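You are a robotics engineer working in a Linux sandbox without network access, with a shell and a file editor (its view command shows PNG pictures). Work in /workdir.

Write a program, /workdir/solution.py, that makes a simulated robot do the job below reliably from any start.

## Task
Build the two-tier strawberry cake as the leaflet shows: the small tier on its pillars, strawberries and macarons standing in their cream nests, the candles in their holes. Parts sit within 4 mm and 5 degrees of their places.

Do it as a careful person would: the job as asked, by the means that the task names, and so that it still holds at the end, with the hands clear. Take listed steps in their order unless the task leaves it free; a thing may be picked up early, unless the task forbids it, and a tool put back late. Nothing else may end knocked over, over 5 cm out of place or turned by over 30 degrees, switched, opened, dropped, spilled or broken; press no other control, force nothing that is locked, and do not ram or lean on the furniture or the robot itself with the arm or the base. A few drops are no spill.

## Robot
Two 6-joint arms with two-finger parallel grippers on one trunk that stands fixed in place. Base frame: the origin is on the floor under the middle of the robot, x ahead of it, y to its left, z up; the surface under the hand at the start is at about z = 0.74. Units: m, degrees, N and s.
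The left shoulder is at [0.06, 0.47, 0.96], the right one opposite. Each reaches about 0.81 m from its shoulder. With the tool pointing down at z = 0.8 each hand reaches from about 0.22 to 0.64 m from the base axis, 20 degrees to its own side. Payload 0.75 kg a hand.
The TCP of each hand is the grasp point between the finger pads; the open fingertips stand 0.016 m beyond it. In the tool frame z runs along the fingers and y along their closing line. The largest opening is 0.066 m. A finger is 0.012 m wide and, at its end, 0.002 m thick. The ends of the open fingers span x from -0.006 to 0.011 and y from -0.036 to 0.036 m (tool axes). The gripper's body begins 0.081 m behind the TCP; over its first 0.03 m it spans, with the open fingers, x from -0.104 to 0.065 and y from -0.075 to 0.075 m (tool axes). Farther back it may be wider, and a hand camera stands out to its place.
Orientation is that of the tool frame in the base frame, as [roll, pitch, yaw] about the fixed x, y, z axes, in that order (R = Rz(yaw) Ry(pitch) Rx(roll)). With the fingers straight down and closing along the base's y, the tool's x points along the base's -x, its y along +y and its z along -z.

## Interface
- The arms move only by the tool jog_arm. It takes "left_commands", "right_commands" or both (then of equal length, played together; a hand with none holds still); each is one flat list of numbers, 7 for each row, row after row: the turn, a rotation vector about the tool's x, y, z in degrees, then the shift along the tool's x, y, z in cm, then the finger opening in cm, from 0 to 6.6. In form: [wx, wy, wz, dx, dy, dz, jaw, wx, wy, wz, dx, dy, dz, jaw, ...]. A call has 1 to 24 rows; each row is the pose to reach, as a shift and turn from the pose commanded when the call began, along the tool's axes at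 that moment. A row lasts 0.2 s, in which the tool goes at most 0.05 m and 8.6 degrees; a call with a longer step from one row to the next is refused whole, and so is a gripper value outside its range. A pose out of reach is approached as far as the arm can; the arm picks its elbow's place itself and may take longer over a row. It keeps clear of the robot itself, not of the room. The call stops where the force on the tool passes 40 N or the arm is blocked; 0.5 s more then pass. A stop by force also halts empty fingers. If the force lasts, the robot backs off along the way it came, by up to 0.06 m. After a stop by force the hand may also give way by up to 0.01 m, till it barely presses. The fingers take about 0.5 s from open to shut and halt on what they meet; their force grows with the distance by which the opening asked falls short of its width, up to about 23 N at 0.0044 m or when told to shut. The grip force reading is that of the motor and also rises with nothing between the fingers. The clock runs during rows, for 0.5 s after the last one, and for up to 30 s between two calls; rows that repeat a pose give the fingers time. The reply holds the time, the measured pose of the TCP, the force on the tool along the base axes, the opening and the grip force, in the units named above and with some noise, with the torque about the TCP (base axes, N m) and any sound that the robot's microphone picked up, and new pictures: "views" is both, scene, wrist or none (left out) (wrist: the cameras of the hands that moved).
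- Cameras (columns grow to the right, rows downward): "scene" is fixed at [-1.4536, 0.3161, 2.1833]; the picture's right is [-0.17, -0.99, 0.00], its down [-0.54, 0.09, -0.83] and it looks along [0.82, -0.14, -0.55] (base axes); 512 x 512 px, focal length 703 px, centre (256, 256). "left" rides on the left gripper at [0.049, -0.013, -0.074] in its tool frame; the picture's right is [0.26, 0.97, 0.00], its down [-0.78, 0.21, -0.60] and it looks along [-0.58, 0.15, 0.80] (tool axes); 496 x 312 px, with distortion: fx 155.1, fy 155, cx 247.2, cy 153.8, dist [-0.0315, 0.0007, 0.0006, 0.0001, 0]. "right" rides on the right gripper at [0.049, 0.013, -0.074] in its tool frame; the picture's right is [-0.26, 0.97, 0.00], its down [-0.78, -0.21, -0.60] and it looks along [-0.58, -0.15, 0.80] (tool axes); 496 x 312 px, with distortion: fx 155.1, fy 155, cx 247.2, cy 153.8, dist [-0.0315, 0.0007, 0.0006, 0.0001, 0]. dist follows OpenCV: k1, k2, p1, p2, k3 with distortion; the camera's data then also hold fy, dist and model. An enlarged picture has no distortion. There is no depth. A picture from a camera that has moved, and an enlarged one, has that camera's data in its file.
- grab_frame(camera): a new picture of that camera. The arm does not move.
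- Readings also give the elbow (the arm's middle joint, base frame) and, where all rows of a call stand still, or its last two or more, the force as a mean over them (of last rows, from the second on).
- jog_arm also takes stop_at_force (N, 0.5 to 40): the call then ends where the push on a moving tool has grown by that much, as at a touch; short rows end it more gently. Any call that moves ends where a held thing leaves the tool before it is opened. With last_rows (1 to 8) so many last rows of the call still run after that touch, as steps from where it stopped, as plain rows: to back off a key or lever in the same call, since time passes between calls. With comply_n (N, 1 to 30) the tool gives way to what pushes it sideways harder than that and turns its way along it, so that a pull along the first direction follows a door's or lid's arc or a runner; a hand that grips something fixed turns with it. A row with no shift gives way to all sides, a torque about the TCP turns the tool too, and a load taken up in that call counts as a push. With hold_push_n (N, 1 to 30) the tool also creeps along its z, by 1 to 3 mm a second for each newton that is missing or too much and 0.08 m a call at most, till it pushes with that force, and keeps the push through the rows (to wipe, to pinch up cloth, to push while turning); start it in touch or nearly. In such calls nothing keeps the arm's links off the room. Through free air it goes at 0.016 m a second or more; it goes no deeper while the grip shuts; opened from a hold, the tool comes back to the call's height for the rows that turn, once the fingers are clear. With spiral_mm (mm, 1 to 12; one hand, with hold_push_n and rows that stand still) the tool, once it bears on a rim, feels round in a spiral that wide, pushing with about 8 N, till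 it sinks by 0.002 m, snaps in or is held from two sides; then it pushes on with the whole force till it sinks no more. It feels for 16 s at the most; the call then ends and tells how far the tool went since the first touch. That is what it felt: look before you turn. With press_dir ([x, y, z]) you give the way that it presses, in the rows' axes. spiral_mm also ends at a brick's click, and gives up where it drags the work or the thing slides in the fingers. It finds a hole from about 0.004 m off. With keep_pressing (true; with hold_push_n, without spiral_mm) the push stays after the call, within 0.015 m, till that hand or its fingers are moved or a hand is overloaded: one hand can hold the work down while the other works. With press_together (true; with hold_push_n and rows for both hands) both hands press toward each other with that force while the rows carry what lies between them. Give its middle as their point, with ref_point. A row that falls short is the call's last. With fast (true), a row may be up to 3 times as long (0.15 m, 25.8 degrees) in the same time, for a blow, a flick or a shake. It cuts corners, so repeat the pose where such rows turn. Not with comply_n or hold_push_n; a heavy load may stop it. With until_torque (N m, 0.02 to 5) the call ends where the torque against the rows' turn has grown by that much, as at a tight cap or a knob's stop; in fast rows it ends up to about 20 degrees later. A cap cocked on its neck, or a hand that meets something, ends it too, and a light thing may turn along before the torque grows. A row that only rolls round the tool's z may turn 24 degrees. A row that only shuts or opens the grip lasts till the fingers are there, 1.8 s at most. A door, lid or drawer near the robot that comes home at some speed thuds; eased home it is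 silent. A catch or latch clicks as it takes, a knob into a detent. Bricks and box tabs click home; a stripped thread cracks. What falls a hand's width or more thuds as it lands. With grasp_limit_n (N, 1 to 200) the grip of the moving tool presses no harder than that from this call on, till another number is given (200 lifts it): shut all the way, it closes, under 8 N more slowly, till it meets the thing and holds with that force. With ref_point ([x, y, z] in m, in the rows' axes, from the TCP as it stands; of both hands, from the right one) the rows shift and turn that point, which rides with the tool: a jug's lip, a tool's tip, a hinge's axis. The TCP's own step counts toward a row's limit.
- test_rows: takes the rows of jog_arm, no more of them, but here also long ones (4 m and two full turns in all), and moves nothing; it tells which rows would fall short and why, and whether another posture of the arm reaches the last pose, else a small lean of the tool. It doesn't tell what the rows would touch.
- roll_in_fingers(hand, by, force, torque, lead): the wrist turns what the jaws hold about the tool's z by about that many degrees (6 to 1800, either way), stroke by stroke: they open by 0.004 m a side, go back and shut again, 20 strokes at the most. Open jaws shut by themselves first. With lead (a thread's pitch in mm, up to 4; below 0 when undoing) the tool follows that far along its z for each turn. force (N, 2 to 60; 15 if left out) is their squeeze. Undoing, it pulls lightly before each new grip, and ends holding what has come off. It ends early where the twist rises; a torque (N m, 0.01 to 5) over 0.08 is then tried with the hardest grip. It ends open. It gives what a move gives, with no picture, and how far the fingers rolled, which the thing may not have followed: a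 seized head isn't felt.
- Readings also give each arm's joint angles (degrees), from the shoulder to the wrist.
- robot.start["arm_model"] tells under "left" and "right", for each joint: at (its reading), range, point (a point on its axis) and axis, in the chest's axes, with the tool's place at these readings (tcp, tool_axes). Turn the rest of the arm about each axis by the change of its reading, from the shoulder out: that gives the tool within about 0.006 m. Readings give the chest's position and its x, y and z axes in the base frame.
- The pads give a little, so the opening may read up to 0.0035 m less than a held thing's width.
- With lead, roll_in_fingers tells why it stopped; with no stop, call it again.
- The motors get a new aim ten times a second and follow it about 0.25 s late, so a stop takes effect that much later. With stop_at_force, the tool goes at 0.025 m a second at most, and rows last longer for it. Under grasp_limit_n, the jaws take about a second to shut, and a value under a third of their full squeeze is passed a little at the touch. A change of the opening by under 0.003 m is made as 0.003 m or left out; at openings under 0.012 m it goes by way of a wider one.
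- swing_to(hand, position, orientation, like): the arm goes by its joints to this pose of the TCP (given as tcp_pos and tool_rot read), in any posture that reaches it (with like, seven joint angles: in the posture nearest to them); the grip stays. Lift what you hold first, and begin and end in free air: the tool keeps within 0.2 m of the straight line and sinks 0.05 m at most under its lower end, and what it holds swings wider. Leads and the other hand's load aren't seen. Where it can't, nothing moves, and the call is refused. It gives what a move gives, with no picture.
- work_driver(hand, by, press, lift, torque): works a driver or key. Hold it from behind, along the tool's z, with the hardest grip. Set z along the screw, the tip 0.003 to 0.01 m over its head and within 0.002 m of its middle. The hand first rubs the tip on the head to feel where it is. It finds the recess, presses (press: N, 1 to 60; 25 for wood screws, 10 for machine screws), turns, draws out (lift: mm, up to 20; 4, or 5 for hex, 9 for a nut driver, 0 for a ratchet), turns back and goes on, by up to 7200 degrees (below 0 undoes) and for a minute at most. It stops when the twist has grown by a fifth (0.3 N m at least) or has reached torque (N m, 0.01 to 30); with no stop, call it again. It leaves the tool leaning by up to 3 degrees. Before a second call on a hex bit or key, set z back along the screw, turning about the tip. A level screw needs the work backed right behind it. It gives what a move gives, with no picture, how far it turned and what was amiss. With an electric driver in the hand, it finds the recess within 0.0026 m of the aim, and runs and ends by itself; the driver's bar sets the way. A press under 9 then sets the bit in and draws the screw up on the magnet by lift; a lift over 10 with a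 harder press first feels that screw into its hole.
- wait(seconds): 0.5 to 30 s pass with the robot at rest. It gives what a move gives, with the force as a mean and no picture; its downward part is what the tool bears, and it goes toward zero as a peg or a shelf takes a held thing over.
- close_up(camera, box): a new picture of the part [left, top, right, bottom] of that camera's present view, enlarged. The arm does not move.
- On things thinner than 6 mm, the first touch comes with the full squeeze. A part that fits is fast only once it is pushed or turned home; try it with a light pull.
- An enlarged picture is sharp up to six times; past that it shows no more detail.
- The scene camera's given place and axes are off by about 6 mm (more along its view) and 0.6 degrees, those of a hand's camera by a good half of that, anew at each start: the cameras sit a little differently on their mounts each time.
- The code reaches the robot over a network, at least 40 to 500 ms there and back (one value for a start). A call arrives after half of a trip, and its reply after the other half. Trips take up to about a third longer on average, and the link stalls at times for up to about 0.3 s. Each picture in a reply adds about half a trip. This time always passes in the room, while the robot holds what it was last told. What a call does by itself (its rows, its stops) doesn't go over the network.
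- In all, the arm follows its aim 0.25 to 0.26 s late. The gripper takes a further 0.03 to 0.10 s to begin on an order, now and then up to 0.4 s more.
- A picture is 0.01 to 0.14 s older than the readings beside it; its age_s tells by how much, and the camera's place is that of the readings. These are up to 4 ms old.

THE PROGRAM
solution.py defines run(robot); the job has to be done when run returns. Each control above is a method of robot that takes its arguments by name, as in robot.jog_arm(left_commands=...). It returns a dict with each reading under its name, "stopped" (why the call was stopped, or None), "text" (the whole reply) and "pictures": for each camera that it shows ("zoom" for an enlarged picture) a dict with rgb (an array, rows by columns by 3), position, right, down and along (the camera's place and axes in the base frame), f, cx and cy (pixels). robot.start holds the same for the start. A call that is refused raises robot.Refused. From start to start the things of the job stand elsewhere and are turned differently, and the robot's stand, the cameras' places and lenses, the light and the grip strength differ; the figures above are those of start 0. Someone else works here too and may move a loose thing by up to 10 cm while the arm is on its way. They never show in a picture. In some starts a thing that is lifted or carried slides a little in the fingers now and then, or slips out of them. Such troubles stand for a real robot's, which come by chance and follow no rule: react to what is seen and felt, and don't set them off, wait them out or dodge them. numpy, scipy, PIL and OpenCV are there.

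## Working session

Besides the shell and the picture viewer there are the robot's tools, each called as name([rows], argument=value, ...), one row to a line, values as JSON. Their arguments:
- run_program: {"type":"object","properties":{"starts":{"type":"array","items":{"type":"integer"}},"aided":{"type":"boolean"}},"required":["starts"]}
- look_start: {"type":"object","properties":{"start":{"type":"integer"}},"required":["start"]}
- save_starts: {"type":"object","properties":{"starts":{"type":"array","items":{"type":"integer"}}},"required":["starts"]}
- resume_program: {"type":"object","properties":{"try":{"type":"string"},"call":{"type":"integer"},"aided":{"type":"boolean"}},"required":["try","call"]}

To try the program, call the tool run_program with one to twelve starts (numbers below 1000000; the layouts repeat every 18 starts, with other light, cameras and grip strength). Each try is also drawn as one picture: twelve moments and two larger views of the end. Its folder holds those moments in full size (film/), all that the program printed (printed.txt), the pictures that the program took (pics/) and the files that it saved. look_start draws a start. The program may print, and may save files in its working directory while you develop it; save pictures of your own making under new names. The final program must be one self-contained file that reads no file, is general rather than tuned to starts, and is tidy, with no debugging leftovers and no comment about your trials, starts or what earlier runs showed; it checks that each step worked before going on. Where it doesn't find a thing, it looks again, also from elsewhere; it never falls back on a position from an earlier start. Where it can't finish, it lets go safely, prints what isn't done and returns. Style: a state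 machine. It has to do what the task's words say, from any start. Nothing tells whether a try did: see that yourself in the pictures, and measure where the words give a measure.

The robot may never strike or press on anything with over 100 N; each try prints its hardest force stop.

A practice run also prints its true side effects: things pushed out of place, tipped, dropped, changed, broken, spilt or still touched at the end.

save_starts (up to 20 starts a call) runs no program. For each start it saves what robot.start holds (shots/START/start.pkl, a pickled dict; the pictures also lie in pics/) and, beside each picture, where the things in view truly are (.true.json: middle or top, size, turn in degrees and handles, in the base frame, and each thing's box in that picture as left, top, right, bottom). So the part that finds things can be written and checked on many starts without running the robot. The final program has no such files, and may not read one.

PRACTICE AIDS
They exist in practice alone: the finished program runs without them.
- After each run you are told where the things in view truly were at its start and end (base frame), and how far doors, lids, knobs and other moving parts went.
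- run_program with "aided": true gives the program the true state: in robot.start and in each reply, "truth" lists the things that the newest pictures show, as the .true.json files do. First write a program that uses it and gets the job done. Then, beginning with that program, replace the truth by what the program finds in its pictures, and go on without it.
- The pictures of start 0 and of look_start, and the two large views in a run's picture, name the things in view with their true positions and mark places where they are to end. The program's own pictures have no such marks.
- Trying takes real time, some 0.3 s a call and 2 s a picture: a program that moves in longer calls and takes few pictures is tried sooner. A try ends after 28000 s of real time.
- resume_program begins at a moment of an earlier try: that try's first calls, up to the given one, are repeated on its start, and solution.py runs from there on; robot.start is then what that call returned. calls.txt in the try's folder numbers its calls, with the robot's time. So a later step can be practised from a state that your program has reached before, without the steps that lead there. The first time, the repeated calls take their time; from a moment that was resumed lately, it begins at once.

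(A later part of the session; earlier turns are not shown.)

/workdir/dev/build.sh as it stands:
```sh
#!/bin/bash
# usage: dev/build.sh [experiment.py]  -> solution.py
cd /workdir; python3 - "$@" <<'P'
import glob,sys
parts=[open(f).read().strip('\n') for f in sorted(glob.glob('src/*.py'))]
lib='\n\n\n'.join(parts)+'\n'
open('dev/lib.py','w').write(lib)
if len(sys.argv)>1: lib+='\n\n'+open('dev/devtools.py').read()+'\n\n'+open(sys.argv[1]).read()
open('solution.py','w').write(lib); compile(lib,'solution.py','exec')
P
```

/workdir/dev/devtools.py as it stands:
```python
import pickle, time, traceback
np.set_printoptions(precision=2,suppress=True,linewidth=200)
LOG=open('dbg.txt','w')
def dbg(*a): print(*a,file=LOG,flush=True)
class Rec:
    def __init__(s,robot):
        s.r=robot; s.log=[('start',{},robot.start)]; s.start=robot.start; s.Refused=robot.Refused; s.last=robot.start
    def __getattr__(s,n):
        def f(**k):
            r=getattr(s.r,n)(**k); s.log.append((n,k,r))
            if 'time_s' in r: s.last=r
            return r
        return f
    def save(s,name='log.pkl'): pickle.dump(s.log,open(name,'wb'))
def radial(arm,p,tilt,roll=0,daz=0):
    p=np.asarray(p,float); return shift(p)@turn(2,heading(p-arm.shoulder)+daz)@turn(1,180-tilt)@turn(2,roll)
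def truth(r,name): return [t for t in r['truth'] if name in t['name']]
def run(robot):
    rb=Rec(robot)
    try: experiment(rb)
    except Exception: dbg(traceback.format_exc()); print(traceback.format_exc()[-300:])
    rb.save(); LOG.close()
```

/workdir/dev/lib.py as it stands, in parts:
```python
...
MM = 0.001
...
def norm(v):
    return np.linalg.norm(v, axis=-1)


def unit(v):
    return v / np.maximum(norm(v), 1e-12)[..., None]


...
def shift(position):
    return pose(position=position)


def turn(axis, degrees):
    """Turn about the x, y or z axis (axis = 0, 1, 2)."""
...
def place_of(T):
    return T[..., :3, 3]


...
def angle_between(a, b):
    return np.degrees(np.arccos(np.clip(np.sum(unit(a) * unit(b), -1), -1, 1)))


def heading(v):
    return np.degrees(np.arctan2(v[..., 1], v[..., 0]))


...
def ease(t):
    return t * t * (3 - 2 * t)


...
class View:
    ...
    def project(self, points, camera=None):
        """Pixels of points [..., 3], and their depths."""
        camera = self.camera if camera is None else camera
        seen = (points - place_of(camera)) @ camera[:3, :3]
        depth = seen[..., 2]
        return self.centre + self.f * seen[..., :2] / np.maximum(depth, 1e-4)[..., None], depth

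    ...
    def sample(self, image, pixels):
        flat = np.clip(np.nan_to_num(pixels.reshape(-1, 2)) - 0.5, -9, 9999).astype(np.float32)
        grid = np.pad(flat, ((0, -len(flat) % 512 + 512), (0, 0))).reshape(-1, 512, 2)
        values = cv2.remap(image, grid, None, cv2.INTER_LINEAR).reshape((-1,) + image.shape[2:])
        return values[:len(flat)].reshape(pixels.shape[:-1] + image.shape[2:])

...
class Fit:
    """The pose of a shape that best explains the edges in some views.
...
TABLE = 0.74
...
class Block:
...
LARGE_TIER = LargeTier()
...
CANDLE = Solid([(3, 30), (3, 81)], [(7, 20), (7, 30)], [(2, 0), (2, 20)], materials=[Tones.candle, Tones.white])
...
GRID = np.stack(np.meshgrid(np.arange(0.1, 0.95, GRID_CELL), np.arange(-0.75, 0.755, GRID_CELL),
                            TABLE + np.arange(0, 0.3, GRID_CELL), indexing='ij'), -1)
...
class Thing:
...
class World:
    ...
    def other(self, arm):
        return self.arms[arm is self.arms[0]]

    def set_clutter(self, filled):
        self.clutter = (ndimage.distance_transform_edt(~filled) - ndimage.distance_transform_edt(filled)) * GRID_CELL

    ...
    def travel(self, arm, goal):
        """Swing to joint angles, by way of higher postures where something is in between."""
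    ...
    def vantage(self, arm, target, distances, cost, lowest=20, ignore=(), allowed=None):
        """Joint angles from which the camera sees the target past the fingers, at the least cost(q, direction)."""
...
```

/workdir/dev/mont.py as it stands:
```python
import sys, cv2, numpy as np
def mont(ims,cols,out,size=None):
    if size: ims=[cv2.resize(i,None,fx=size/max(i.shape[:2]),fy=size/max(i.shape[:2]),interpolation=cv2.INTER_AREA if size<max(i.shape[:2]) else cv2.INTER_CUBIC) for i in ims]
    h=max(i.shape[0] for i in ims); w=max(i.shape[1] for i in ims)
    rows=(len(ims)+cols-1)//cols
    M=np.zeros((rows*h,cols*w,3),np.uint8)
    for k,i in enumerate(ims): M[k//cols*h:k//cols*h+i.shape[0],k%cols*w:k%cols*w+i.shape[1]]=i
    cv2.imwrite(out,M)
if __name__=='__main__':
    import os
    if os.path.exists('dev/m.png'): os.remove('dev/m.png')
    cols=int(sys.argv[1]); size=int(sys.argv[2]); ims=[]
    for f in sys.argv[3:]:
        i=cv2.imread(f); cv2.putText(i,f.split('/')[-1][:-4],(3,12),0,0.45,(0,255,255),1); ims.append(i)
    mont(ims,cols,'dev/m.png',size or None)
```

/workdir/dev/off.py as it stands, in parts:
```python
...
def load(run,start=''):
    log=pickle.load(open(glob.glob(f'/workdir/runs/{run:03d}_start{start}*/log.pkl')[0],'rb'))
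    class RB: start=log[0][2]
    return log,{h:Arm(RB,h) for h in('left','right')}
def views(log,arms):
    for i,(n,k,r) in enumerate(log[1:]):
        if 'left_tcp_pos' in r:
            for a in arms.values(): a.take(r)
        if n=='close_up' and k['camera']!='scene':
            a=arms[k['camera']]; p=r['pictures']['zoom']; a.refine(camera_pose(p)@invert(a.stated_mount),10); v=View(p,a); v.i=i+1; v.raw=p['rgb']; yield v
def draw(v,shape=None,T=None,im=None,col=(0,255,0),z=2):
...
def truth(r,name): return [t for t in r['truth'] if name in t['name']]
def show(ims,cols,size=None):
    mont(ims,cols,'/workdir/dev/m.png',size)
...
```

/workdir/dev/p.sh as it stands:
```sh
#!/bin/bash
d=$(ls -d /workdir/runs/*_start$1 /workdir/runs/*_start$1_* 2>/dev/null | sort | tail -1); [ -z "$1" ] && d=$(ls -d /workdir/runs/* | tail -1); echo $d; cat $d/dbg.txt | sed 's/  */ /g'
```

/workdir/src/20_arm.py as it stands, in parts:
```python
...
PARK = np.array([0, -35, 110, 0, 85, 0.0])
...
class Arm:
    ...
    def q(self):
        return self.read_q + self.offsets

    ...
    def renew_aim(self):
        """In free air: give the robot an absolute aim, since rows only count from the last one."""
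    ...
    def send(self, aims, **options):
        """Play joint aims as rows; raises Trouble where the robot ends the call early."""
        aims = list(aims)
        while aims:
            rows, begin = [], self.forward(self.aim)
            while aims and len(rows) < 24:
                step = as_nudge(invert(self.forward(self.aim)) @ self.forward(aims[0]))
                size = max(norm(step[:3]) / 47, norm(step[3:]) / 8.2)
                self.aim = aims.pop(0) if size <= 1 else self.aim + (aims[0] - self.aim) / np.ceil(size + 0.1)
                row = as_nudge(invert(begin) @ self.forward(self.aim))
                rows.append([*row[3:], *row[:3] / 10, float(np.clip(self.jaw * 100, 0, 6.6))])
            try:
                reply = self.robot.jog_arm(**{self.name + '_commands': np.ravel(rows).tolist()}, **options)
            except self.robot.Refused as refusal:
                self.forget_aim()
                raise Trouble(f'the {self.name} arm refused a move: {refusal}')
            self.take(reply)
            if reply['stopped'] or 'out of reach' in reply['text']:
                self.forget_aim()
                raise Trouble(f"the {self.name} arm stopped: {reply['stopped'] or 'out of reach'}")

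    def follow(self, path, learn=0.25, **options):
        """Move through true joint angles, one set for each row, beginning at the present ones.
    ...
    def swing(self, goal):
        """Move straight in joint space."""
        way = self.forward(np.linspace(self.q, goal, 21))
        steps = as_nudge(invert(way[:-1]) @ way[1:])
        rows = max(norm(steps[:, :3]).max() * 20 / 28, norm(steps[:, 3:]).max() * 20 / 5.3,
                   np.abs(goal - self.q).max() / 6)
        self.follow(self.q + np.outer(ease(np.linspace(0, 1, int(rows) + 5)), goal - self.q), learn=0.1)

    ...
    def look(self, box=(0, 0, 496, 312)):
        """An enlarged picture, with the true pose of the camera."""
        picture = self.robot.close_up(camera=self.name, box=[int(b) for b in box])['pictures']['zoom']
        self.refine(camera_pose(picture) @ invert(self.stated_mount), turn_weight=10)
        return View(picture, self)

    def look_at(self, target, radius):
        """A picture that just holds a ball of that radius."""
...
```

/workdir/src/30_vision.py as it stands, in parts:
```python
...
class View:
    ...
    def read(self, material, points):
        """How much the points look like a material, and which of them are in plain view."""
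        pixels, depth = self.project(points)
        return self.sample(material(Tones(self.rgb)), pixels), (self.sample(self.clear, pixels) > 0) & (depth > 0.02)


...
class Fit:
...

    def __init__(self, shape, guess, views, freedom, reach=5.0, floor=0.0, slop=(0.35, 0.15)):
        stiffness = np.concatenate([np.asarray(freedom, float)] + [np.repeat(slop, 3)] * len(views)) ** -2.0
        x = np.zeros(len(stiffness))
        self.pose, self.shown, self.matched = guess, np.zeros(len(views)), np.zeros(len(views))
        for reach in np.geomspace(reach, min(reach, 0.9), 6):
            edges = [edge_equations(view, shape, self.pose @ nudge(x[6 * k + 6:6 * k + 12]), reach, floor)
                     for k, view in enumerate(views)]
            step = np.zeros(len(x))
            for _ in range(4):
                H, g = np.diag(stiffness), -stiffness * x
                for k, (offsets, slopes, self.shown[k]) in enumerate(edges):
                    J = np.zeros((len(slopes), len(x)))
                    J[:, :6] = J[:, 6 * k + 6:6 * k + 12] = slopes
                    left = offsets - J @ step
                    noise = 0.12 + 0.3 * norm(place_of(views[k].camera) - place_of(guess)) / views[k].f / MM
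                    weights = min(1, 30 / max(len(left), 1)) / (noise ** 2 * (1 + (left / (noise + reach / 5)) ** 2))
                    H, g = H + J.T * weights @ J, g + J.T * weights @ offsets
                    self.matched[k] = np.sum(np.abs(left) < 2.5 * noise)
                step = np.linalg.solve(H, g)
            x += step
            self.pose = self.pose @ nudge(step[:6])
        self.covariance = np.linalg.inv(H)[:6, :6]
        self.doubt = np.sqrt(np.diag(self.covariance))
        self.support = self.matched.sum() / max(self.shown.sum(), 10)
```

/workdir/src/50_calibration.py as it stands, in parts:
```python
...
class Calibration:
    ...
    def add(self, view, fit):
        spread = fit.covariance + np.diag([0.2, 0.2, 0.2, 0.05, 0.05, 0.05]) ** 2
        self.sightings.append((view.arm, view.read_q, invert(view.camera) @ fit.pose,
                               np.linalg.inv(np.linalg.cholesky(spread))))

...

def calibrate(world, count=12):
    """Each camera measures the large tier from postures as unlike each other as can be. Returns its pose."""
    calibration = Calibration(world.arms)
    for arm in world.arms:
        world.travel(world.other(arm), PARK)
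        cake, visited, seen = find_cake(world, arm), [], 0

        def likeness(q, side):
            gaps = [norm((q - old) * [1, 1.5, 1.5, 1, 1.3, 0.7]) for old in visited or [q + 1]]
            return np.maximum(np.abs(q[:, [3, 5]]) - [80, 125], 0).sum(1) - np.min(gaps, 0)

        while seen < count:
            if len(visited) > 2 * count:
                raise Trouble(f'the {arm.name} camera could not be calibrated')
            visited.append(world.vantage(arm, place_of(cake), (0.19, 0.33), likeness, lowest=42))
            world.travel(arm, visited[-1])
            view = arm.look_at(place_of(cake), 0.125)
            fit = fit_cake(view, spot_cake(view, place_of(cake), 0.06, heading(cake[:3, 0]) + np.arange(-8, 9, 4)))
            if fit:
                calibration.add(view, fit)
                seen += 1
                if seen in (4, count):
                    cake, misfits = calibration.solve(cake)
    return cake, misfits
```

```bash
cd /workdir; python3 - <<'P'
p='src/50_calibration.py'; s=open(p).read()
s=s.replace("np.diag([0.2, 0.2, 0.2, 0.05, 0.05, 0.05])","np.diag([0.4, 0.4, 0.4, 0.15, 0.15, 0.15])")
s=s.replace("def calibrate(world, count=12)","def calibrate(world, count=10)")
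s=s.replace("""            return np.maximum(np.abs(q[:, [3, 5]]) - [80, 125], 0).sum(1) - np.min(gaps, 0)""",
"""            return 3 * np.maximum(np.abs(q[:, [3, 5]]) - [70, 100], 0).sum(1) - np.min(gaps, 0) + 0.2 * norm(q - arm.q)""")
open(p,'w').write(s)
p='src/30_vision.py'; s=open(p).read()
s=s.replace("slop=(0.35, 0.15)","slop=(0.6, 0.2)")
open(p,'w').write(s)
p='src/20_arm.py'; s=open(p).read()
s=s.replace("size = max(norm(step[:3]) / 47, norm(step[3:]) / 8.2)","size = max(norm(step[:3]) / 47, norm(step[3:]) / 8.2) / (3 if options.get('fast') else 1)")
s=s.replace('''        rows = max(norm(steps[:, :3]).max() * 20 / 28, norm(steps[:, 3:]).max() * 20 / 5.3,
                   np.abs(goal - self.q).max() / 6)
        self.follow(self.q + np.outer(ease(np.linspace(0, 1, int(rows) + 5)), goal - self.q), learn=0.1)''',
'''        rows = max(norm(steps[:, :3]).max() * 20 / 45, norm(steps[:, 3:]).max() * 20 / 11,
                   np.abs(goal - self.q).max() / 11)
        self.follow(self.q + np.outer(ease(np.linspace(0, 1, int(rows) + 5)), goal - self.q), learn=0.1, fast=True)''')
open(p,'w').write(s)
p='dev/devtools.py'; s=open(p).read()
s=s.replace("r=getattr(s.r,n)(**k); s.log","t=time.time(); r=getattr(s.r,n)(**k); s.T[n]=s.T.get(n,0)+np.array([1,time.time()-t]); s.log").replace("s.r=robot;","s.r=robot; s.T={};")
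s=s.replace("    rb.save(); LOG","    dbg('real',round(time.time()-t0),'cpu',round(time.process_time()),rb.T); rb.save(); LOG").replace("    rb=Rec(robot)","    rb=Rec(robot); t0=time.time()")
open(p,'w').write(s)
p='dev/off.py'; s=open(p).read()
s=s.replace("        if n=='close_up'","        if n=='cal':\n            for h,a in arms.items(): a.offsets,a.mount,a.white=r['arms'][h]\n        if n=='close_up'")
s=s.replace("v.raw=p['rgb'];","v.raw=p['rgb']; v.tag=next((x[1] for x in log[i+1::-1] if x[0]=='tag'),None);")
open(p,'w').write(s)
P
cat >> dev/devtools.py <<'E'
def tag(rb,*t): rb.log.append(('tag',t,{}))
def begin(rb):
    w=World(rb); t=time.time()
    for a in w.arms: a.renew_aim()
    C,m=calibrate(w); tr=truth(rb.start,'large')[0]
    dbg('cal',round(time.time()-t),len(rb.log),place_of(C)*1000,round(heading(C[:3,0]),1),tr['centre'],tr['yaw'],np.percentile(m,[50,100]))
    w.cake=Thing(LARGE_TIER,C); w.things.append(w.cake); w.off=place_of(C)-np.array(tr['centre']); w.off[2]=0
    rb.log.append(('cal',{},dict(cake=C,arms={a.name:(a.offsets,a.mount,a.white) for a in w.arms})))
    return w
E
cat > dev/e1.py <<'E'
def experiment(rb):
    w=begin(rb); tag(rb,'survey')
    for arm in w.arms[::-1]:
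        w.travel(w.other(arm),PARK); s=arm.side
        for (x,y,az) in ((.33,.05,60),(.62,.08,120),(.7,.25,170),(.68,.48,200),(.45,.5,250),(.45,.28,0),(.3,.35,300),(.55,.35,110)):
            t=np.array([x,s*y,TABLE]); d=unit(np.array([np.cos(np.radians(az)),s*np.sin(np.radians(az)),1.5]))
            w.travel(arm,w.vantage(arm,t,(.3,.38),lambda q,side:norm(side-d)+norm(q-PARK)/400,lowest=35,ignore=w.things))
            arm.look((0,0,260,164)); arm.look((236,0,496,164))
    T={}
    for n,k,r in rb.log:
        for t in r.get('truth',[]): T[t['name'],tuple(t['centre'])]=t
    w.set_clutter(GRID[...,2]<TABLE+.02)
    for t in T.values():
        if 'large' not in t['name']:
            h=np.array(t['size'])*500; h[:2]=h[:2].max()+(25 if 'pillar' in t['name'] else 0); t['th']=Thing(Block(-h,h),shift(np.array(t['centre'])+w.off)); w.things.append(t['th'])
    for name,rad,key in (('strawb',.028,lambda t:norm(np.array(t['centre'][:2])-[.35,.3])),('macaron',.035,lambda t:-t['centre'][1]),('candle',.055,lambda t:-t['centre'][1]),('small',.09,lambda t:0)):
        t=min([t for t in T.values() if name in t['name']],key=key); p=t['th'].middle; arm=w.arms[int(p[1]<0)]; tag(rb,name,p)
        for az,el in ((180,10),(270,15),(120,15),(180,80)):
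            d=(turn(2,az*-arm.side)@turn(1,-el))[:3,0]
            try: w.travel(arm,w.vantage(arm,p,(.13+rad/2,.18+rad/2),lambda q,side:norm(side-d)+norm(q-arm.q)/800,lowest=5,ignore=[t['th']])); arm.look_at(p,rad)
            except Trouble as e: dbg(e)
E
dev/build.sh dev/e1.py
```

```text
(no output)
```

run_program(starts=[1,13,6,9], aided=true)

```text
start 1: the program crashed; ended at 282 s after 162 calls; force stops 0; side effects: none; picture: runs/024_start1/film.png
truly, at the start (base frame, m): large cake tier middle [0.546, -0.052, 0.781], turned -88.0 degrees; small cake tier middle [0.38, -0.361, 0.774], turned -150.0 degrees; cake pillar middle [0.639, -0.255, 0.798], turned -91.0 degrees; cake pillar middle [0.638, -0.307, 0.798], turned -91.0 degrees; cake pillar middle [0.637, -0.359, 0.798], turned -91.0 degrees; cake pillar middle [0.637, -0.411, 0.798], turned -91.0 degrees; hulled strawberry middle [0.721, 0.277, 0.759], turned -52.0 degrees; hulled strawberry middle [0.644, 0.381, 0.759], turned -78.0 degrees; hulled strawberry middle [0.325, -0.043, 0.759], turned -151.0 degrees; hulled strawberry middle [0.289, 0.304, 0.759], turned -52.0 degrees; hulled strawberry middle [0.445, 0.088, 0.754], turned -176.0 degrees; pistachio macaron middle [0.606, 0.292, 0.764], turned -36.0 degrees; pistachio macaron middle [0.607, 0.24, 0.764], turned -36.0 degrees; pistachio macaron middle [0.608, 0.188, 0.764], turned -36.0 degrees; pistachio macaron middle [0.61, 0.136, 0.764], turned -36.0 degrees; cocoa tin middle [0.532, -0.57, 0.804], turned -90.0 degrees
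truly, at the end (base frame, m): large cake tier middle [0.546, -0.052, 0.781], turned -88.0 degrees; small cake tier middle [0.38, -0.361, 0.774], turned -150.0 degrees; cake pillar middle [0.639, -0.255, 0.798], turned -91.0 degrees; cake pillar middle [0.638, -0.307, 0.798], turned -91.0 degrees; cake pillar middle [0.637, -0.359, 0.798], turned -91.0 degrees; cake pillar middle [0.637, -0.411, 0.798], turned -91.0 degrees; birthday candle middle [0.585, -0.378, 0.788], turned -91.0 degrees; birthday candle middle [0.584, -0.424, 0.788], turned -91.0 degrees; hulled strawberry middle [0.721, 0.277, 0.759], turned -52.0 degrees; hulled strawberry middle [0.325, -0.043, 0.759], turned -151.0 degrees; hulled strawberry middle [0.265, 0.378, 0.759], turned -45.0 degrees; hulled strawberry middle [0.445, 0.088, 0.754], turned -176.0 degrees; pistachio macaron middle [0.608, 0.188, 0.764], turned -36.0 degrees; pistachio macaron middle [0.61, 0.136, 0.764], turned -36.0 degrees; macaron holder middle [0.608, 0.214, 0.746], turned -89.0 degrees; berry board middle [0.485, 0.238, 0.744], turned -88.0 degrees
Traceback (most recent call last):
  File "solution.py", line 913, in run
    dbg('real',round(time.time()-t0),'cpu',round(time.process_time()),rb.T); rb.save(); LOG.close()
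                                                                             ~~~~~~~^^
  File "solution.py", line 905, in save
    def save(s,name='log.pkl'): pickle.dump(s.log,open(name,'wb'))
                                ~~~~~~~~~~~^^^^^^^^^^^^^^^^^^^^^^^
_pickle.PicklingError: Can't pickle <class '<run_path>.Thing'>: import of module '<run_path>' failed

start 13: the program crashed; ended at 212 s after 123 calls; force stops 0; side effects: none; picture: runs/024_start13/film.png
truly, at the start (base frame, m): large cake tier middle [0.431, -0.062, 0.781], turned -176.0 degrees; small cake tier middle [0.374, -0.38, 0.774], turned 135.0 degrees; cake pillar middle [0.634, -0.305, 0.798], turned -88.0 degrees; cake pillar middle [0.635, -0.357, 0.798], turned -88.0 degrees; cake pillar middle [0.637, -0.409, 0.798], turned -88.0 degrees; cake pillar middle [0.639, -0.461, 0.798], turned -88.0 degrees; birthday candle middle [0.581, -0.293, 0.788], turned -88.0 degrees; birthday candle middle [0.583, -0.339, 0.788], turned -88.0 degrees; birthday candle middle [0.584, -0.385, 0.788], turned -88.0 degrees; birthday candle middle [0.586, -0.431, 0.788], turned -88.0 degrees; birthday candle middle [0.588, -0.477, 0.788], turned -88.0 degrees; hulled strawberry middle [0.297, 0.163, 0.759], turned 88.0 degrees; hulled strawberry middle [0.687, 0.219, 0.759], turned -130.0 degrees; hulled strawberry middle [0.59, 0.427, 0.759], turned -46.0 degrees; hulled strawberry middle [0.557, 0.221, 0.759], turned 143.0 degrees; hulled strawberry middle [0.353, 0.367, 0.759], turned 114.0 degrees
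truly, at the end (base frame, m): large cake tier middle [0.431, -0.062, 0.781], turned -176.0 degrees; small cake tier middle [0.374, -0.38, 0.774], turned 135.0 degrees; cake pillar middle [0.634, -0.305, 0.798], turned -88.0 degrees; cake pillar middle [0.635, -0.357, 0.798], turned -88.0 degrees; cake pillar middle [0.637, -0.409, 0.798], turned -88.0 degrees; cake pillar middle [0.639, -0.461, 0.798], turned -88.0 degrees; birthday candle middle [0.581, -0.293, 0.788], turned -88.0 degrees; birthday candle middle [0.583, -0.339, 0.788], turned -88.0 degrees; birthday candle middle [0.584, -0.385, 0.788], turned -88.0 degrees; birthday candle middle [0.586, -0.431, 0.788], turned -88.0 degrees; birthday candle middle [0.588, -0.477, 0.788], turned -88.0 degrees; hulled strawberry middle [0.297, 0.163, 0.759], turned 88.0 degrees; hulled strawberry middle [0.687, 0.219, 0.759], turned -130.0 degrees; hulled strawberry middle [0.557, 0.221, 0.759], turned 143.0 degrees; hulled strawberry middle [0.353, 0.367, 0.759], turned 114.0 degrees; pistachio macaron middle [0.597, 0.308, 0.764], turned 15.0 degrees
 File "solution.py", line 911, in run
    try: experiment(rb)
         ~~~~~~~~~~^^^^
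  File "solution.py", line 941, in experiment
    t=min([t for t in T.values() if name in t['name']],key=key); p=t['th'].middle; arm=w.arms[int(p[1]<0)]; tag(rb,name,p)
ValueError: min() iterable argument is empty

Traceback (most recent call last):
  File "solution.py", line 913, in run
    dbg('real',round(time.time()-t0),'cpu',round(time.process_time()),rb.T); rb.save(); LOG.close()
                                                                             ~~~~~~~^^
  File "solution.py", line 905, in save
    def save(s,name='log.pkl'): pickle.dump(s.log,open(name,'wb'))
                                ~~~~~~~~~~~^^^^^^^^^^^^^^^^^^^^^^^
_pickle.PicklingError: Can't pickle <class '<run_path>.Thing'>: import of module '<run_path>' failed

start 6: the program crashed; ended at 199 s after 119 calls; force stops 0; side effects: none; picture: runs/024_start6/film.png
truly, at the start (base frame, m): large cake tier middle [0.434, -0.007, 0.781], turned -93.0 degrees; small cake tier middle [0.43, -0.303, 0.774], turned -157.0 degrees; cake pillar middle [0.624, -0.229, 0.798], turned -91.0 degrees; cake pillar middle [0.624, -0.281, 0.798], turned -91.0 degrees; cake pillar middle [0.623, -0.333, 0.798], turned -91.0 degrees; cake pillar middle [0.623, -0.385, 0.798], turned -91.0 degrees; birthday candle middle [0.573, -0.215, 0.788], turned -91.0 degrees; birthday candle middle [0.572, -0.261, 0.788], turned -91.0 degrees; birthday candle middle [0.572, -0.307, 0.788], turned -91.0 degrees; birthday candle middle [0.571, -0.353, 0.788], turned -91.0 degrees; birthday candle middle [0.571, -0.399, 0.788], turned -91.0 degrees; hulled strawberry middle [0.324, 0.399, 0.759], turned -176.0 degrees; hulled strawberry middle [0.392, 0.136, 0.754], turned 165.0 degrees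; hulled strawberry middle [0.625, 0.417, 0.759], turned -60.0 degrees; hulled strawberry middle [0.533, 0.409, 0.759], turned 120.0 degrees; hulled strawberry middle [0.649, 0.272, 0.759], turned 12.0 degrees
truly, at the end (base frame, m): large cake tier middle [0.434, -0.007, 0.781], turned -93.0 degrees; small cake tier middle [0.43, -0.303, 0.774], turned -157.0 degrees; cake pillar middle [0.624, -0.229, 0.798], turned -91.0 degrees; cake pillar middle [0.624, -0.281, 0.798], turned -91.0 degrees; cake pillar middle [0.623, -0.333, 0.798], turned -91.0 degrees; cake pillar middle [0.623, -0.385, 0.798], turned -91.0 degrees; birthday candle middle [0.573, -0.215, 0.788], turned -91.0 degrees; birthday candle middle [0.572, -0.261, 0.788], turned -91.0 degrees; birthday candle middle [0.572, -0.307, 0.788], turned -91.0 degrees; birthday candle middle [0.571, -0.353, 0.788], turned -91.0 degrees; birthday candle middle [0.571, -0.399, 0.788], turned -91.0 degrees; hulled strawberry middle [0.324, 0.399, 0.759], turned -176.0 degrees; hulled strawberry middle [0.392, 0.136, 0.754], turned 165.0 degrees; hulled strawberry middle [0.533, 0.409, 0.759], turned 120.0 degrees; hulled strawberry middle [0.649, 0.272, 0.759], turned 12.0 degrees; pistachio macaron middle [0.571, 0.338, 0.764], turned -16.0 degrees
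 File "solution.py", line 911, in run
    try: experiment(rb)
         ~~~~~~~~~~^^^^
  File "solution.py", line 941, in experiment
    t=min([t for t in T.values() if name in t['name']],key=key); p=t['th'].middle; arm=w.arms[int(p[1]<0)]; tag(rb,name,p)
ValueError: min() iterable argument is empty

Traceback (most recent call last):
  File "solution.py", line 913, in run
    dbg('real',round(time.time()-t0),'cpu',round(time.process_time()),rb.T); rb.save(); LOG.close()
                                                                             ~~~~~~~^^
  File "solution.py", line 905, in save
    def save(s,name='log.pkl'): pickle.dump(s.log,open(name,'wb'))
                                ~~~~~~~~~~~^^^^^^^^^^^^^^^^^^^^^^^
_pickle.PicklingError: Can't pickle <class '<run_path>.Thing'>: import of module '<run_path>' failed

start 9: the program crashed; ended at 286 s after 162 calls; force stops 0; side effects: baking honey jar broken; picture: runs/024_start9/film.png
truly, at the start (base frame, m): large cake tier middle [0.545, -0.058, 0.781], turned -96.0 degrees; small cake tier middle [0.41, -0.318, 0.774], turned 160.0 degrees; cake pillar middle [0.607, -0.27, 0.798], turned -74.0 degrees; cake pillar middle [0.622, -0.32, 0.798], turned -74.0 degrees; cake pillar middle [0.636, -0.37, 0.798], turned -74.0 degrees; cake pillar middle [0.651, -0.42, 0.798], turned -74.0 degrees; birthday candle middle [0.553, -0.271, 0.788], turned -74.0 degrees; birthday candle middle [0.566, -0.315, 0.788], turned -74.0 degrees; birthday candle middle [0.592, -0.404, 0.788], turned -74.0 degrees; birthday candle middle [0.605, -0.448, 0.788], turned -74.0 degrees; hulled strawberry middle [0.656, 0.215, 0.759], turned 81.0 degrees; hulled strawberry middle [0.514, 0.162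, 0.767], turned 97.0 degrees; hulled strawberry middle [0.472, 0.219, 0.767], turned 117.0 degrees; hulled strawberry middle [0.671, 0.315, 0.759], turned -42.0 degrees; pistachio macaron middle [0.596, 0.315, 0.764], turned -30.0 degrees; pistachio macaron middle [0.595, 0.263, 0.764], turned -30.0 degrees
truly, at the end (base frame, m): large cake tier middle [0.545, -0.058, 0.781], turned -96.0 degrees; small cake tier middle [0.41, -0.318, 0.774], turned 160.0 degrees; cake pillar middle [0.607, -0.27, 0.798], turned -74.0 degrees; cake pillar middle [0.622, -0.32, 0.798], turned -74.0 degrees; cake pillar middle [0.636, -0.37, 0.798], turned -74.0 degrees; cake pillar middle [0.651, -0.42, 0.798], turned -74.0 degrees; birthday candle middle [0.553, -0.271, 0.788], turned -74.0 degrees; birthday candle middle [0.566, -0.315, 0.788], turned -74.0 degrees; birthday candle middle [0.579, -0.359, 0.788], turned -74.0 degrees; birthday candle middle [0.592, -0.404, 0.788], turned -74.0 degrees; birthday candle middle [0.605, -0.448, 0.788], turned -74.0 degrees; hulled strawberry middle [0.656, 0.215, 0.759], turned 81.0 degrees; hulled strawberry middle [0.514, 0.162, 0.767], turned 97.0 degrees; hulled strawberry middle [0.472, 0.219, 0.767], turned 117.0 degrees; hulled strawberry middle [0.671, 0.315, 0.759], turned -42.0 degrees; pistachio macaron middle [0.596, 0.315, 0.764], turned -30.0 degrees
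Traceback (most recent call last):
  File "solution.py", line 913, in run
    dbg('real',round(time.time()-t0),'cpu',round(time.process_time()),rb.T); rb.save(); LOG.close()
                                                                             ~~~~~~~^^
  File "solution.py", line 905, in save
    def save(s,name='log.pkl'): pickle.dump(s.log,open(name,'wb'))
                                ~~~~~~~~~~~^^^^^^^^^^^^^^^^^^^^^^^
_pickle.PicklingError: Can't pickle <class '<run_path>.Thing'>: import of module '<run_path>' failed
```

```bash
cd /workdir; for s in 1 13 6 9; do dev/p.sh $s; done
```

```text
/workdir/runs/024_start1
cal 57 57 [543.86 -56.62 814.13] 2.0 [0.546, -0.052, 0.781] -88.0 [0.48 0.88]
the left arm stopped: out of reach
real 155 cpu 7 {'swing_to': array([2. , 0.72]), 'jog_arm': array([ 87. , 120.17]), 'close_up': array([73. , 28.48])}
/workdir/runs/024_start13
cal 64 62 [422.38 -61.56 813.79] 4.0 [0.431, -0.062, 0.781] -176.0 [0.77 2.28]
the left arm stopped: out of reach
Traceback (most recent call last):
 File "solution.py", line 911, in run
 try: experiment(rb)
 ~~~~~~~~~~^^^^
 File "solution.py", line 941, in experiment
 t=min([t for t in T.values() if name in t['name']],key=key); p=t['th'].middle; arm=w.arms[int(p[1]<0)]; tag(rb,name,p)
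ValueError: min() iterable argument is empty

real 117 cpu 5 {'swing_to': array([2. , 0.85]), 'jog_arm': array([60. , 84.46]), 'close_up': array([61. , 27.74])}
/workdir/runs/024_start6
cal 62 58 [447.07 -6.64 813.73] -3.4 [0.434, -0.007, 0.781] -93.0 [0.86 1.84]
the left arm stopped: out of reach
Traceback (most recent call last):
 File "solution.py", line 911, in run
 try: experiment(rb)
 ~~~~~~~~~~^^^^
 File "solution.py", line 941, in experiment
 t=min([t for t in T.values() if name in t['name']],key=key); p=t['th'].middle; arm=w.arms[int(p[1]<0)]; tag(rb,name,p)
ValueError: min() iterable argument is empty

real 113 cpu 4 {'swing_to': array([2. , 0.82]), 'jog_arm': array([56. , 82.22]), 'close_up': array([61. , 26.43])}
/workdir/runs/024_start9
cal 61 59 [543.52 -58.58 813.59] -5.2 [0.545, -0.058, 0.781] -96.0 [0.54 1.18]
the left arm stopped: out of reach
real 159 cpu 7 {'swing_to': array([2. , 0.89]), 'jog_arm': array([ 87. , 123.5]), 'close_up': array([73. , 28.52])}
```

```bash
cd /workdir; ls runs/024_start1/pics | tail -42 | grep png | tr '\n' ' '; sed -n 108,120p runs/024_start1/calls.txt | cut -c1-260; f=$(ls runs/024_start1/pics/*.png | tail -15); python3 dev/mont.py 4 380 $f
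```

```text
122_zoom.png 123_zoom.png 126_zoom.png 127_zoom.png 129_zoom.png 130_zoom.png 132_zoom.png 137_zoom.png 139_zoom.png 143_zoom.png 149_zoom.png 154_zoom.png 157_zoom.png 160_zoom.png 166_zoom.png 172_zoom.png 176_zoom.png 180_zoom.png 184_zoom.png 189_zoom.png 193_zoom.png 108 159.9 s close_up
109 163.6 s jog_arm
110 163.6 s close_up
111 166.2 s jog_arm
112 168.8 s jog_arm
113 172.3 s jog_arm
114 172.3 s close_up
115 174.9 s jog_arm
116 175.0 s close_up
117 177.7 s jog_arm
118 180.2 s jog_arm
119 180.3 s close_up
120 183.1 s jog_arm
```

View /workdir/dev/m.png

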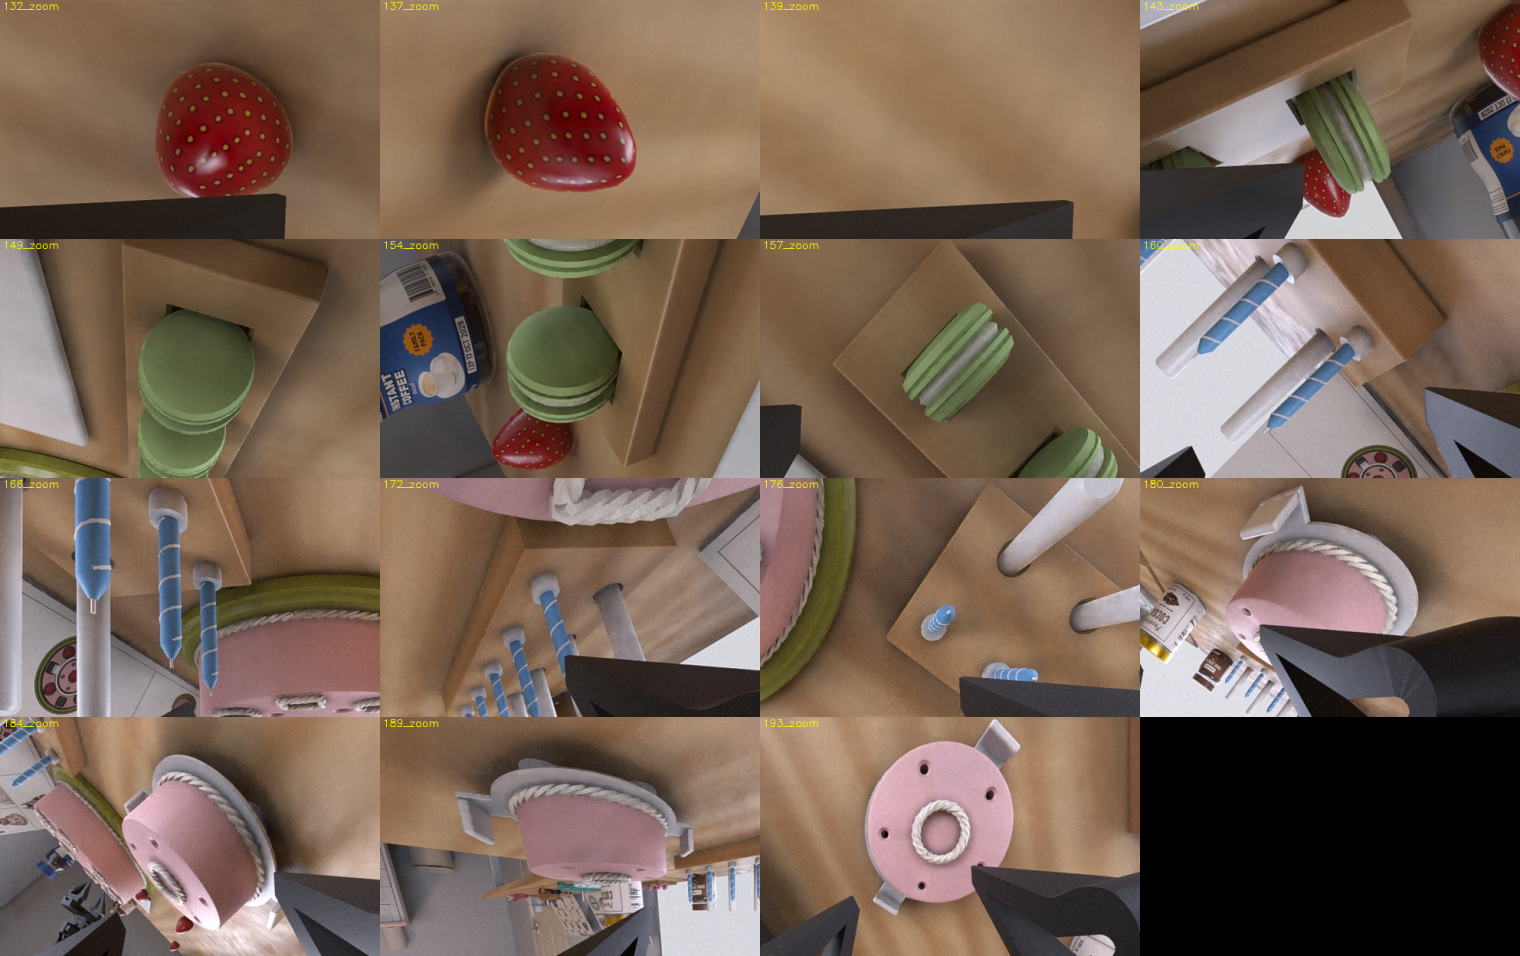

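```bash
cd /workdir; python3 - <<'P'
p='dev/e1.py'; s=open(p).read()
s=s.replace("T[t['name'],tuple(t['centre'])]=t","T[t['name'],tuple(t['centre'])]=dict(t)")
s=s.replace("w.set_clutter(GRID[...,2]<TABLE+.02)","w.set_clutter((GRID[...,2]<TABLE+.02)|((GRID[...,2]<TABLE+.15)&((GRID[...,0]>.74)|(np.abs(GRID[...,1])>.49))))")
s=s.replace("        t=min([t for","        if not any(name in t['name'] for t in T.values()): continue\n        t=min([t for")
s=s.replace("except Trouble as e: dbg(e)","except Trouble as e: dbg(e,rb.last['text'][:400],arm.q)")
s=s.replace("(180,10),(270,15),(120,15),(180,80)","(180,0),(270,5),(120,5),(225,10),(180,80)")
open(p,'w').write(s)
P
dev/build.sh dev/e1.py
```

```text
(no output)
```

run_program(starts=[1,6,9], aided=true)

```text
start 1: the program ran to its end; ended at 331 s after 178 calls; force stops 0; side effects: none; picture: runs/025_start1/film.png
truly, at the start (base frame, m): large cake tier middle [0.546, -0.052, 0.781], turned -88.0 degrees; small cake tier middle [0.38, -0.361, 0.774], turned -150.0 degrees; cake pillar middle [0.639, -0.255, 0.798], turned -91.0 degrees; cake pillar middle [0.638, -0.307, 0.798], turned -91.0 degrees; cake pillar middle [0.637, -0.359, 0.798], turned -91.0 degrees; cake pillar middle [0.637, -0.411, 0.798], turned -91.0 degrees; hulled strawberry middle [0.721, 0.277, 0.759], turned -52.0 degrees; hulled strawberry middle [0.644, 0.381, 0.759], turned -78.0 degrees; hulled strawberry middle [0.325, -0.043, 0.759], turned -151.0 degrees; hulled strawberry middle [0.289, 0.304, 0.759], turned -52.0 degrees; hulled strawberry middle [0.445, 0.088, 0.754], turned -176.0 degrees; pistachio macaron middle [0.606, 0.292, 0.764], turned -36.0 degrees; pistachio macaron middle [0.607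, 0.24, 0.764], turned -36.0 degrees; pistachio macaron middle [0.608, 0.188, 0.764], turned -36.0 degrees; pistachio macaron middle [0.61, 0.136, 0.764], turned -36.0 degrees; cocoa tin middle [0.532, -0.57, 0.804], turned -90.0 degrees
truly, at the end (base frame, m): large cake tier middle [0.546, -0.052, 0.781], turned -88.0 degrees; small cake tier middle [0.38, -0.361, 0.774], turned -150.0 degrees; cake pillar middle [0.639, -0.255, 0.798], turned -91.0 degrees; cake pillar middle [0.638, -0.307, 0.798], turned -91.0 degrees; cake pillar middle [0.637, -0.359, 0.798], turned -91.0 degrees; cake pillar middle [0.637, -0.411, 0.798], turned -91.0 degrees; birthday candle middle [0.588, -0.24, 0.788], turned -91.0 degrees; birthday candle middle [0.586, -0.332, 0.788], turned -91.0 degrees; birthday candle middle [0.585, -0.378, 0.788], turned -91.0 degrees; birthday candle middle [0.584, -0.424, 0.788], turned -91.0 degrees; hulled strawberry middle [0.721, 0.277, 0.759], turned -52.0 degrees; hulled strawberry middle [0.644, 0.381, 0.759], turned -78.0 degrees; hulled strawberry middle [0.325, -0.043, 0.759], turned -151.0 degrees; hulled strawberry middle [0.289, 0.304, 0.759], turned -52.0 degrees; hulled strawberry middle [0.445, 0.088, 0.754], turned -176.0 degrees; pistachio macaron middle [0.606, 0.292, 0.764], turned -36.0 degrees

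start 6: the program ran to its end; ended at 296 s after 157 calls; force stops 0; side effects: none; picture: runs/025_start6/film.png
truly, at the start (base frame, m): large cake tier middle [0.434, -0.007, 0.781], turned -93.0 degrees; small cake tier middle [0.43, -0.303, 0.774], turned -157.0 degrees; cake pillar middle [0.624, -0.229, 0.798], turned -91.0 degrees; cake pillar middle [0.624, -0.281, 0.798], turned -91.0 degrees; cake pillar middle [0.623, -0.333, 0.798], turned -91.0 degrees; cake pillar middle [0.623, -0.385, 0.798], turned -91.0 degrees; birthday candle middle [0.573, -0.215, 0.788], turned -91.0 degrees; birthday candle middle [0.572, -0.261, 0.788], turned -91.0 degrees; birthday candle middle [0.572, -0.307, 0.788], turned -91.0 degrees; birthday candle middle [0.571, -0.353, 0.788], turned -91.0 degrees; birthday candle middle [0.571, -0.399, 0.788], turned -91.0 degrees; hulled strawberry middle [0.324, 0.399, 0.759], turned -176.0 degrees; hulled strawberry middle [0.392, 0.136, 0.754], turned 165.0 degrees; hulled strawberry middle [0.625, 0.417, 0.759], turned -60.0 degrees; hulled strawberry middle [0.533, 0.409, 0.759], turned 120.0 degrees; hulled strawberry middle [0.649, 0.272, 0.759], turned 12.0 degrees
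truly, at the end (base frame, m): large cake tier middle [0.434, -0.007, 0.781], turned -93.0 degrees; small cake tier middle [0.43, -0.303, 0.774], turned -157.0 degrees; cake pillar middle [0.624, -0.229, 0.798], turned -91.0 degrees; cake pillar middle [0.624, -0.281, 0.798], turned -91.0 degrees; cake pillar middle [0.623, -0.333, 0.798], turned -91.0 degrees; cake pillar middle [0.623, -0.385, 0.798], turned -91.0 degrees; birthday candle middle [0.572, -0.261, 0.788], turned -91.0 degrees; birthday candle middle [0.572, -0.307, 0.788], turned -91.0 degrees; birthday candle middle [0.571, -0.353, 0.788], turned -91.0 degrees; birthday candle middle [0.571, -0.399, 0.788], turned -91.0 degrees; hulled strawberry middle [0.324, 0.399, 0.759], turned -176.0 degrees; hulled strawberry middle [0.392, 0.136, 0.754], turned 165.0 degrees; hulled strawberry middle [0.533, 0.409, 0.759], turned 120.0 degrees; hulled strawberry middle [0.649, 0.272, 0.759], turned 12.0 degrees; pistachio macaron middle [0.571, 0.286, 0.764], turned -16.0 degrees; pistachio macaron middle [0.571, 0.234, 0.764], turned -16.0 degrees

start 9: the program ran to its end; ended at 353 s after 187 calls; force stops 0; side effects: none; picture: runs/025_start9/film.png
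truly, at the start (base frame, m): large cake tier middle [0.545, -0.058, 0.781], turned -96.0 degrees; small cake tier middle [0.41, -0.318, 0.774], turned 160.0 degrees; cake pillar middle [0.607, -0.27, 0.798], turned -74.0 degrees; cake pillar middle [0.622, -0.32, 0.798], turned -74.0 degrees; cake pillar middle [0.636, -0.37, 0.798], turned -74.0 degrees; cake pillar middle [0.651, -0.42, 0.798], turned -74.0 degrees; birthday candle middle [0.553, -0.271, 0.788], turned -74.0 degrees; birthday candle middle [0.566, -0.315, 0.788], turned -74.0 degrees; birthday candle middle [0.592, -0.404, 0.788], turned -74.0 degrees; birthday candle middle [0.605, -0.448, 0.788], turned -74.0 degrees; hulled strawberry middle [0.656, 0.215, 0.759], turned 81.0 degrees; hulled strawberry middle [0.514, 0.162, 0.767], turned 97.0 degrees; hulled strawberry middle [0.472, 0.219, 0.767], turned 117.0 degrees; hulled strawberry middle [0.671, 0.315, 0.759], turned -42.0 degrees; pistachio macaron middle [0.596, 0.315, 0.764], turned -30.0 degrees; pistachio macaron middle [0.595, 0.263, 0.764], turned -30.0 degrees
truly, at the end (base frame, m): large cake tier middle [0.545, -0.058, 0.781], turned -96.0 degrees; small cake tier middle [0.428, -0.258, 0.774], turned 160.0 degrees; cake pillar middle [0.607, -0.27, 0.798], turned -74.0 degrees; cake pillar middle [0.622, -0.32, 0.798], turned -74.0 degrees; cake pillar middle [0.636, -0.37, 0.798], turned -74.0 degrees; cake pillar middle [0.651, -0.42, 0.798], turned -74.0 degrees; birthday candle middle [0.553, -0.271, 0.788], turned -74.0 degrees; birthday candle middle [0.566, -0.315, 0.788], turned -74.0 degrees; birthday candle middle [0.579, -0.359, 0.788], turned -74.0 degrees; birthday candle middle [0.592, -0.404, 0.788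], turned -74.0 degrees; birthday candle middle [0.605, -0.448, 0.788], turned -74.0 degrees; hulled strawberry middle [0.656, 0.215, 0.759], turned 81.0 degrees; hulled strawberry middle [0.514, 0.162, 0.767], turned 97.0 degrees; hulled strawberry middle [0.472, 0.219, 0.767], turned 117.0 degrees; hulled strawberry middle [0.671, 0.315, 0.759], turned -42.0 degrees; pistachio macaron middle [0.596, 0.315, 0.764], turned -30.0 degrees
```

```bash
cd /workdir; for s in 1 6 9; do dev/p.sh $s; done
```

```text
/workdir/runs/025_start1
cal 58 57 [543.87 -56.5 814.04] 1.9 [0.546, -0.052, 0.781] -88.0 [0.39 0.95]
the right arm stopped: out of reach time_s: 331.0
left_tcp_pos: [0.6139, 0.3329, 0.8388]
left_tool_rot: [-147.2, -8.7, -82.4]
left_ft_force: [-0.1, -0.4, 0.9]
left_torque: [0.0, 0.02, 0.01]
left_gripper_width: 0.0661
left_grip_force: 0.0
left_joint angles: [15.9, 33.6, 0.0, 91.5, -15.1, 22.3, 128.3]
left_elbow: [0.2668, 0.4112, 1.1771]
right_tcp_pos: [0.1678, -0.374, 0.9082]
right_tool_rot: [-165.7, 17.0, -41.9]
right_ft_force: [5.1 [ 10.89 -40.14 156.52 21.73 66.45 -134.6 ]
real 204 cpu 10 {'swing_to': array([2. , 0.84]), 'jog_arm': array([ 99. , 157.3]), 'close_up': array([77. , 35.86])}
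/workdir/runs/025_start6
cal 65 59 [446.93 -6.3 813.77] -3.4 [0.434, -0.007, 0.781] -93.0 [0.9 2.07]
real 175 cpu 7 {'swing_to': array([2. , 0.81]), 'jog_arm': array([ 82. , 134.54]), 'close_up': array([73. , 33.91])}
/workdir/runs/025_start9
cal 60 58 [542.95 -58.15 813.59] -5.2 [0.545, -0.058, 0.781] -96.0 [0.56 1.13]
real 212 cpu 10 {'swing_to': array([2. , 0.89]), 'jog_arm': array([107. , 168.77]), 'close_up': array([78. , 32.89])}
```

```bash
cd /workdir; cat >> dev/off.py <<'E'
def rect(v,O,u,w,us,ws,ppm=6,grid=10):
    U,W=np.meshgrid(np.arange(us[0],us[1],1/ppm),np.arange(ws[1],ws[0],-1/ppm))
    px,_=v.project(O+U[...,None]*MM*u+W[...,None]*MM*w); im=np.clip(v.sample(v.rgb,px)*200,0,255).astype(np.uint8)[...,::-1].copy(); ov=im.copy()
    for a in range(-300,301,grid):
        x=int(round((a-us[0])*ppm)); y=int(round((ws[1]-a)*ppm))
        cv2.line(ov,(x,0),(x,9999),(0,255,255),1); cv2.line(ov,(0,y),(9999,y),(0,255,255),1)
        cv2.putText(im,str(a),(x+1,10),0,.35,(0,0,0),1); cv2.putText(im,str(a),(1,y-1),0,.35,(0,0,0),1)
    return cv2.addWeighted(im,.78,ov,.22,0)
def side(v,O,us,ws,ppm=6,grid=10):
    u=unit(np.cross(O-place_of(v.camera),Z)); return rect(v,O,u,Z,us,ws,ppm,grid)
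def tagged(run,s):
    log,arms=load(run,s); V={}
    for v in views(log,arms):
        if v.tag: V.setdefault(v.tag[0],[]).append(v)
    return log,arms,V
E
cat > dev/t.py <<'E'
from off import *
ims=[]
for s in (1,6,9):
    log,arms,V=tagged(25,s)
    for n,k,r in log:
        if 'out of reach' in r.get('text',''): print(r['text'][r['text'].index('out of reach')-200:][:500])
    for name,vs in V.items():
        if name!='survey': print(s,name,[round(90-angle_between(place_of(v.camera)-v.tag[1],Z)) for v in vs])
    vs=V['candle']; p=vs[0].tag[1]
    f=Fit(CANDLE,shift([p[0],p[1],.748]),vs,(5,5,.01,.01,.01,.01),floor=.785); O=place_of(f.pose)*[1,1,0]+TABLE*Z; print(f.support,O-p)
    for v in sorted(vs,key=lambda v:v.camera[2,3])[:2]: ims.append(side(v,O,(-20,20),(0,100),6,5))
show(ims,6)
E
python3 dev/t.py
```

```text
ight_torque: [0.02, -0.04, -0.14]
right_gripper_width: 0.0661
right_grip_force: 0.1
right_joint angles: [10.4, -40.6, 0.0, 157.0, 24.6, 64.3, -136.5]
right_elbow: [-0.087, -0.4969, 1.2269]
right hand out of reach, approached as far as the arm can: row 11 (row 11: the arm would meet the robot's body; short by 0.011 m and 5.0 degrees)
right joints allow a turn about the tool's z of: [0.0, -30.0]
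chest position: [-0.0001, 0.0003, 0.96]
chest axes: [[1.0, 0.0, 0.0], [0.0, 1.0, 0.0], [0.0, 0.0, 1.0]]
1 strawb [44, 32, 21, 51, 78]
1 macaron [7, 26, 17, 17, 83]
1 candle [5, 25, 21, 15, 78]
1 small [33, 44, 10, 35]
0.22957198443579765 [-0.    0.   -0.05]
6 strawb [43, 57, 21, 55, 80]
6 candle [18, 19, 22, 23, 76]
6 small [22, 37, 15, 28, 79]
0.16279069767441862 [-0.   -0.   -0.05]
9 strawb [58, 20, 33, 51, 79]
9 macaron [7, 38, 18, 16, 80]
9 candle [26, 21, 21, 21, 81]
9 small [25, 37, 11, 34, 78]
0.24019607843137256 [ 0.    0.   -0.05]
```

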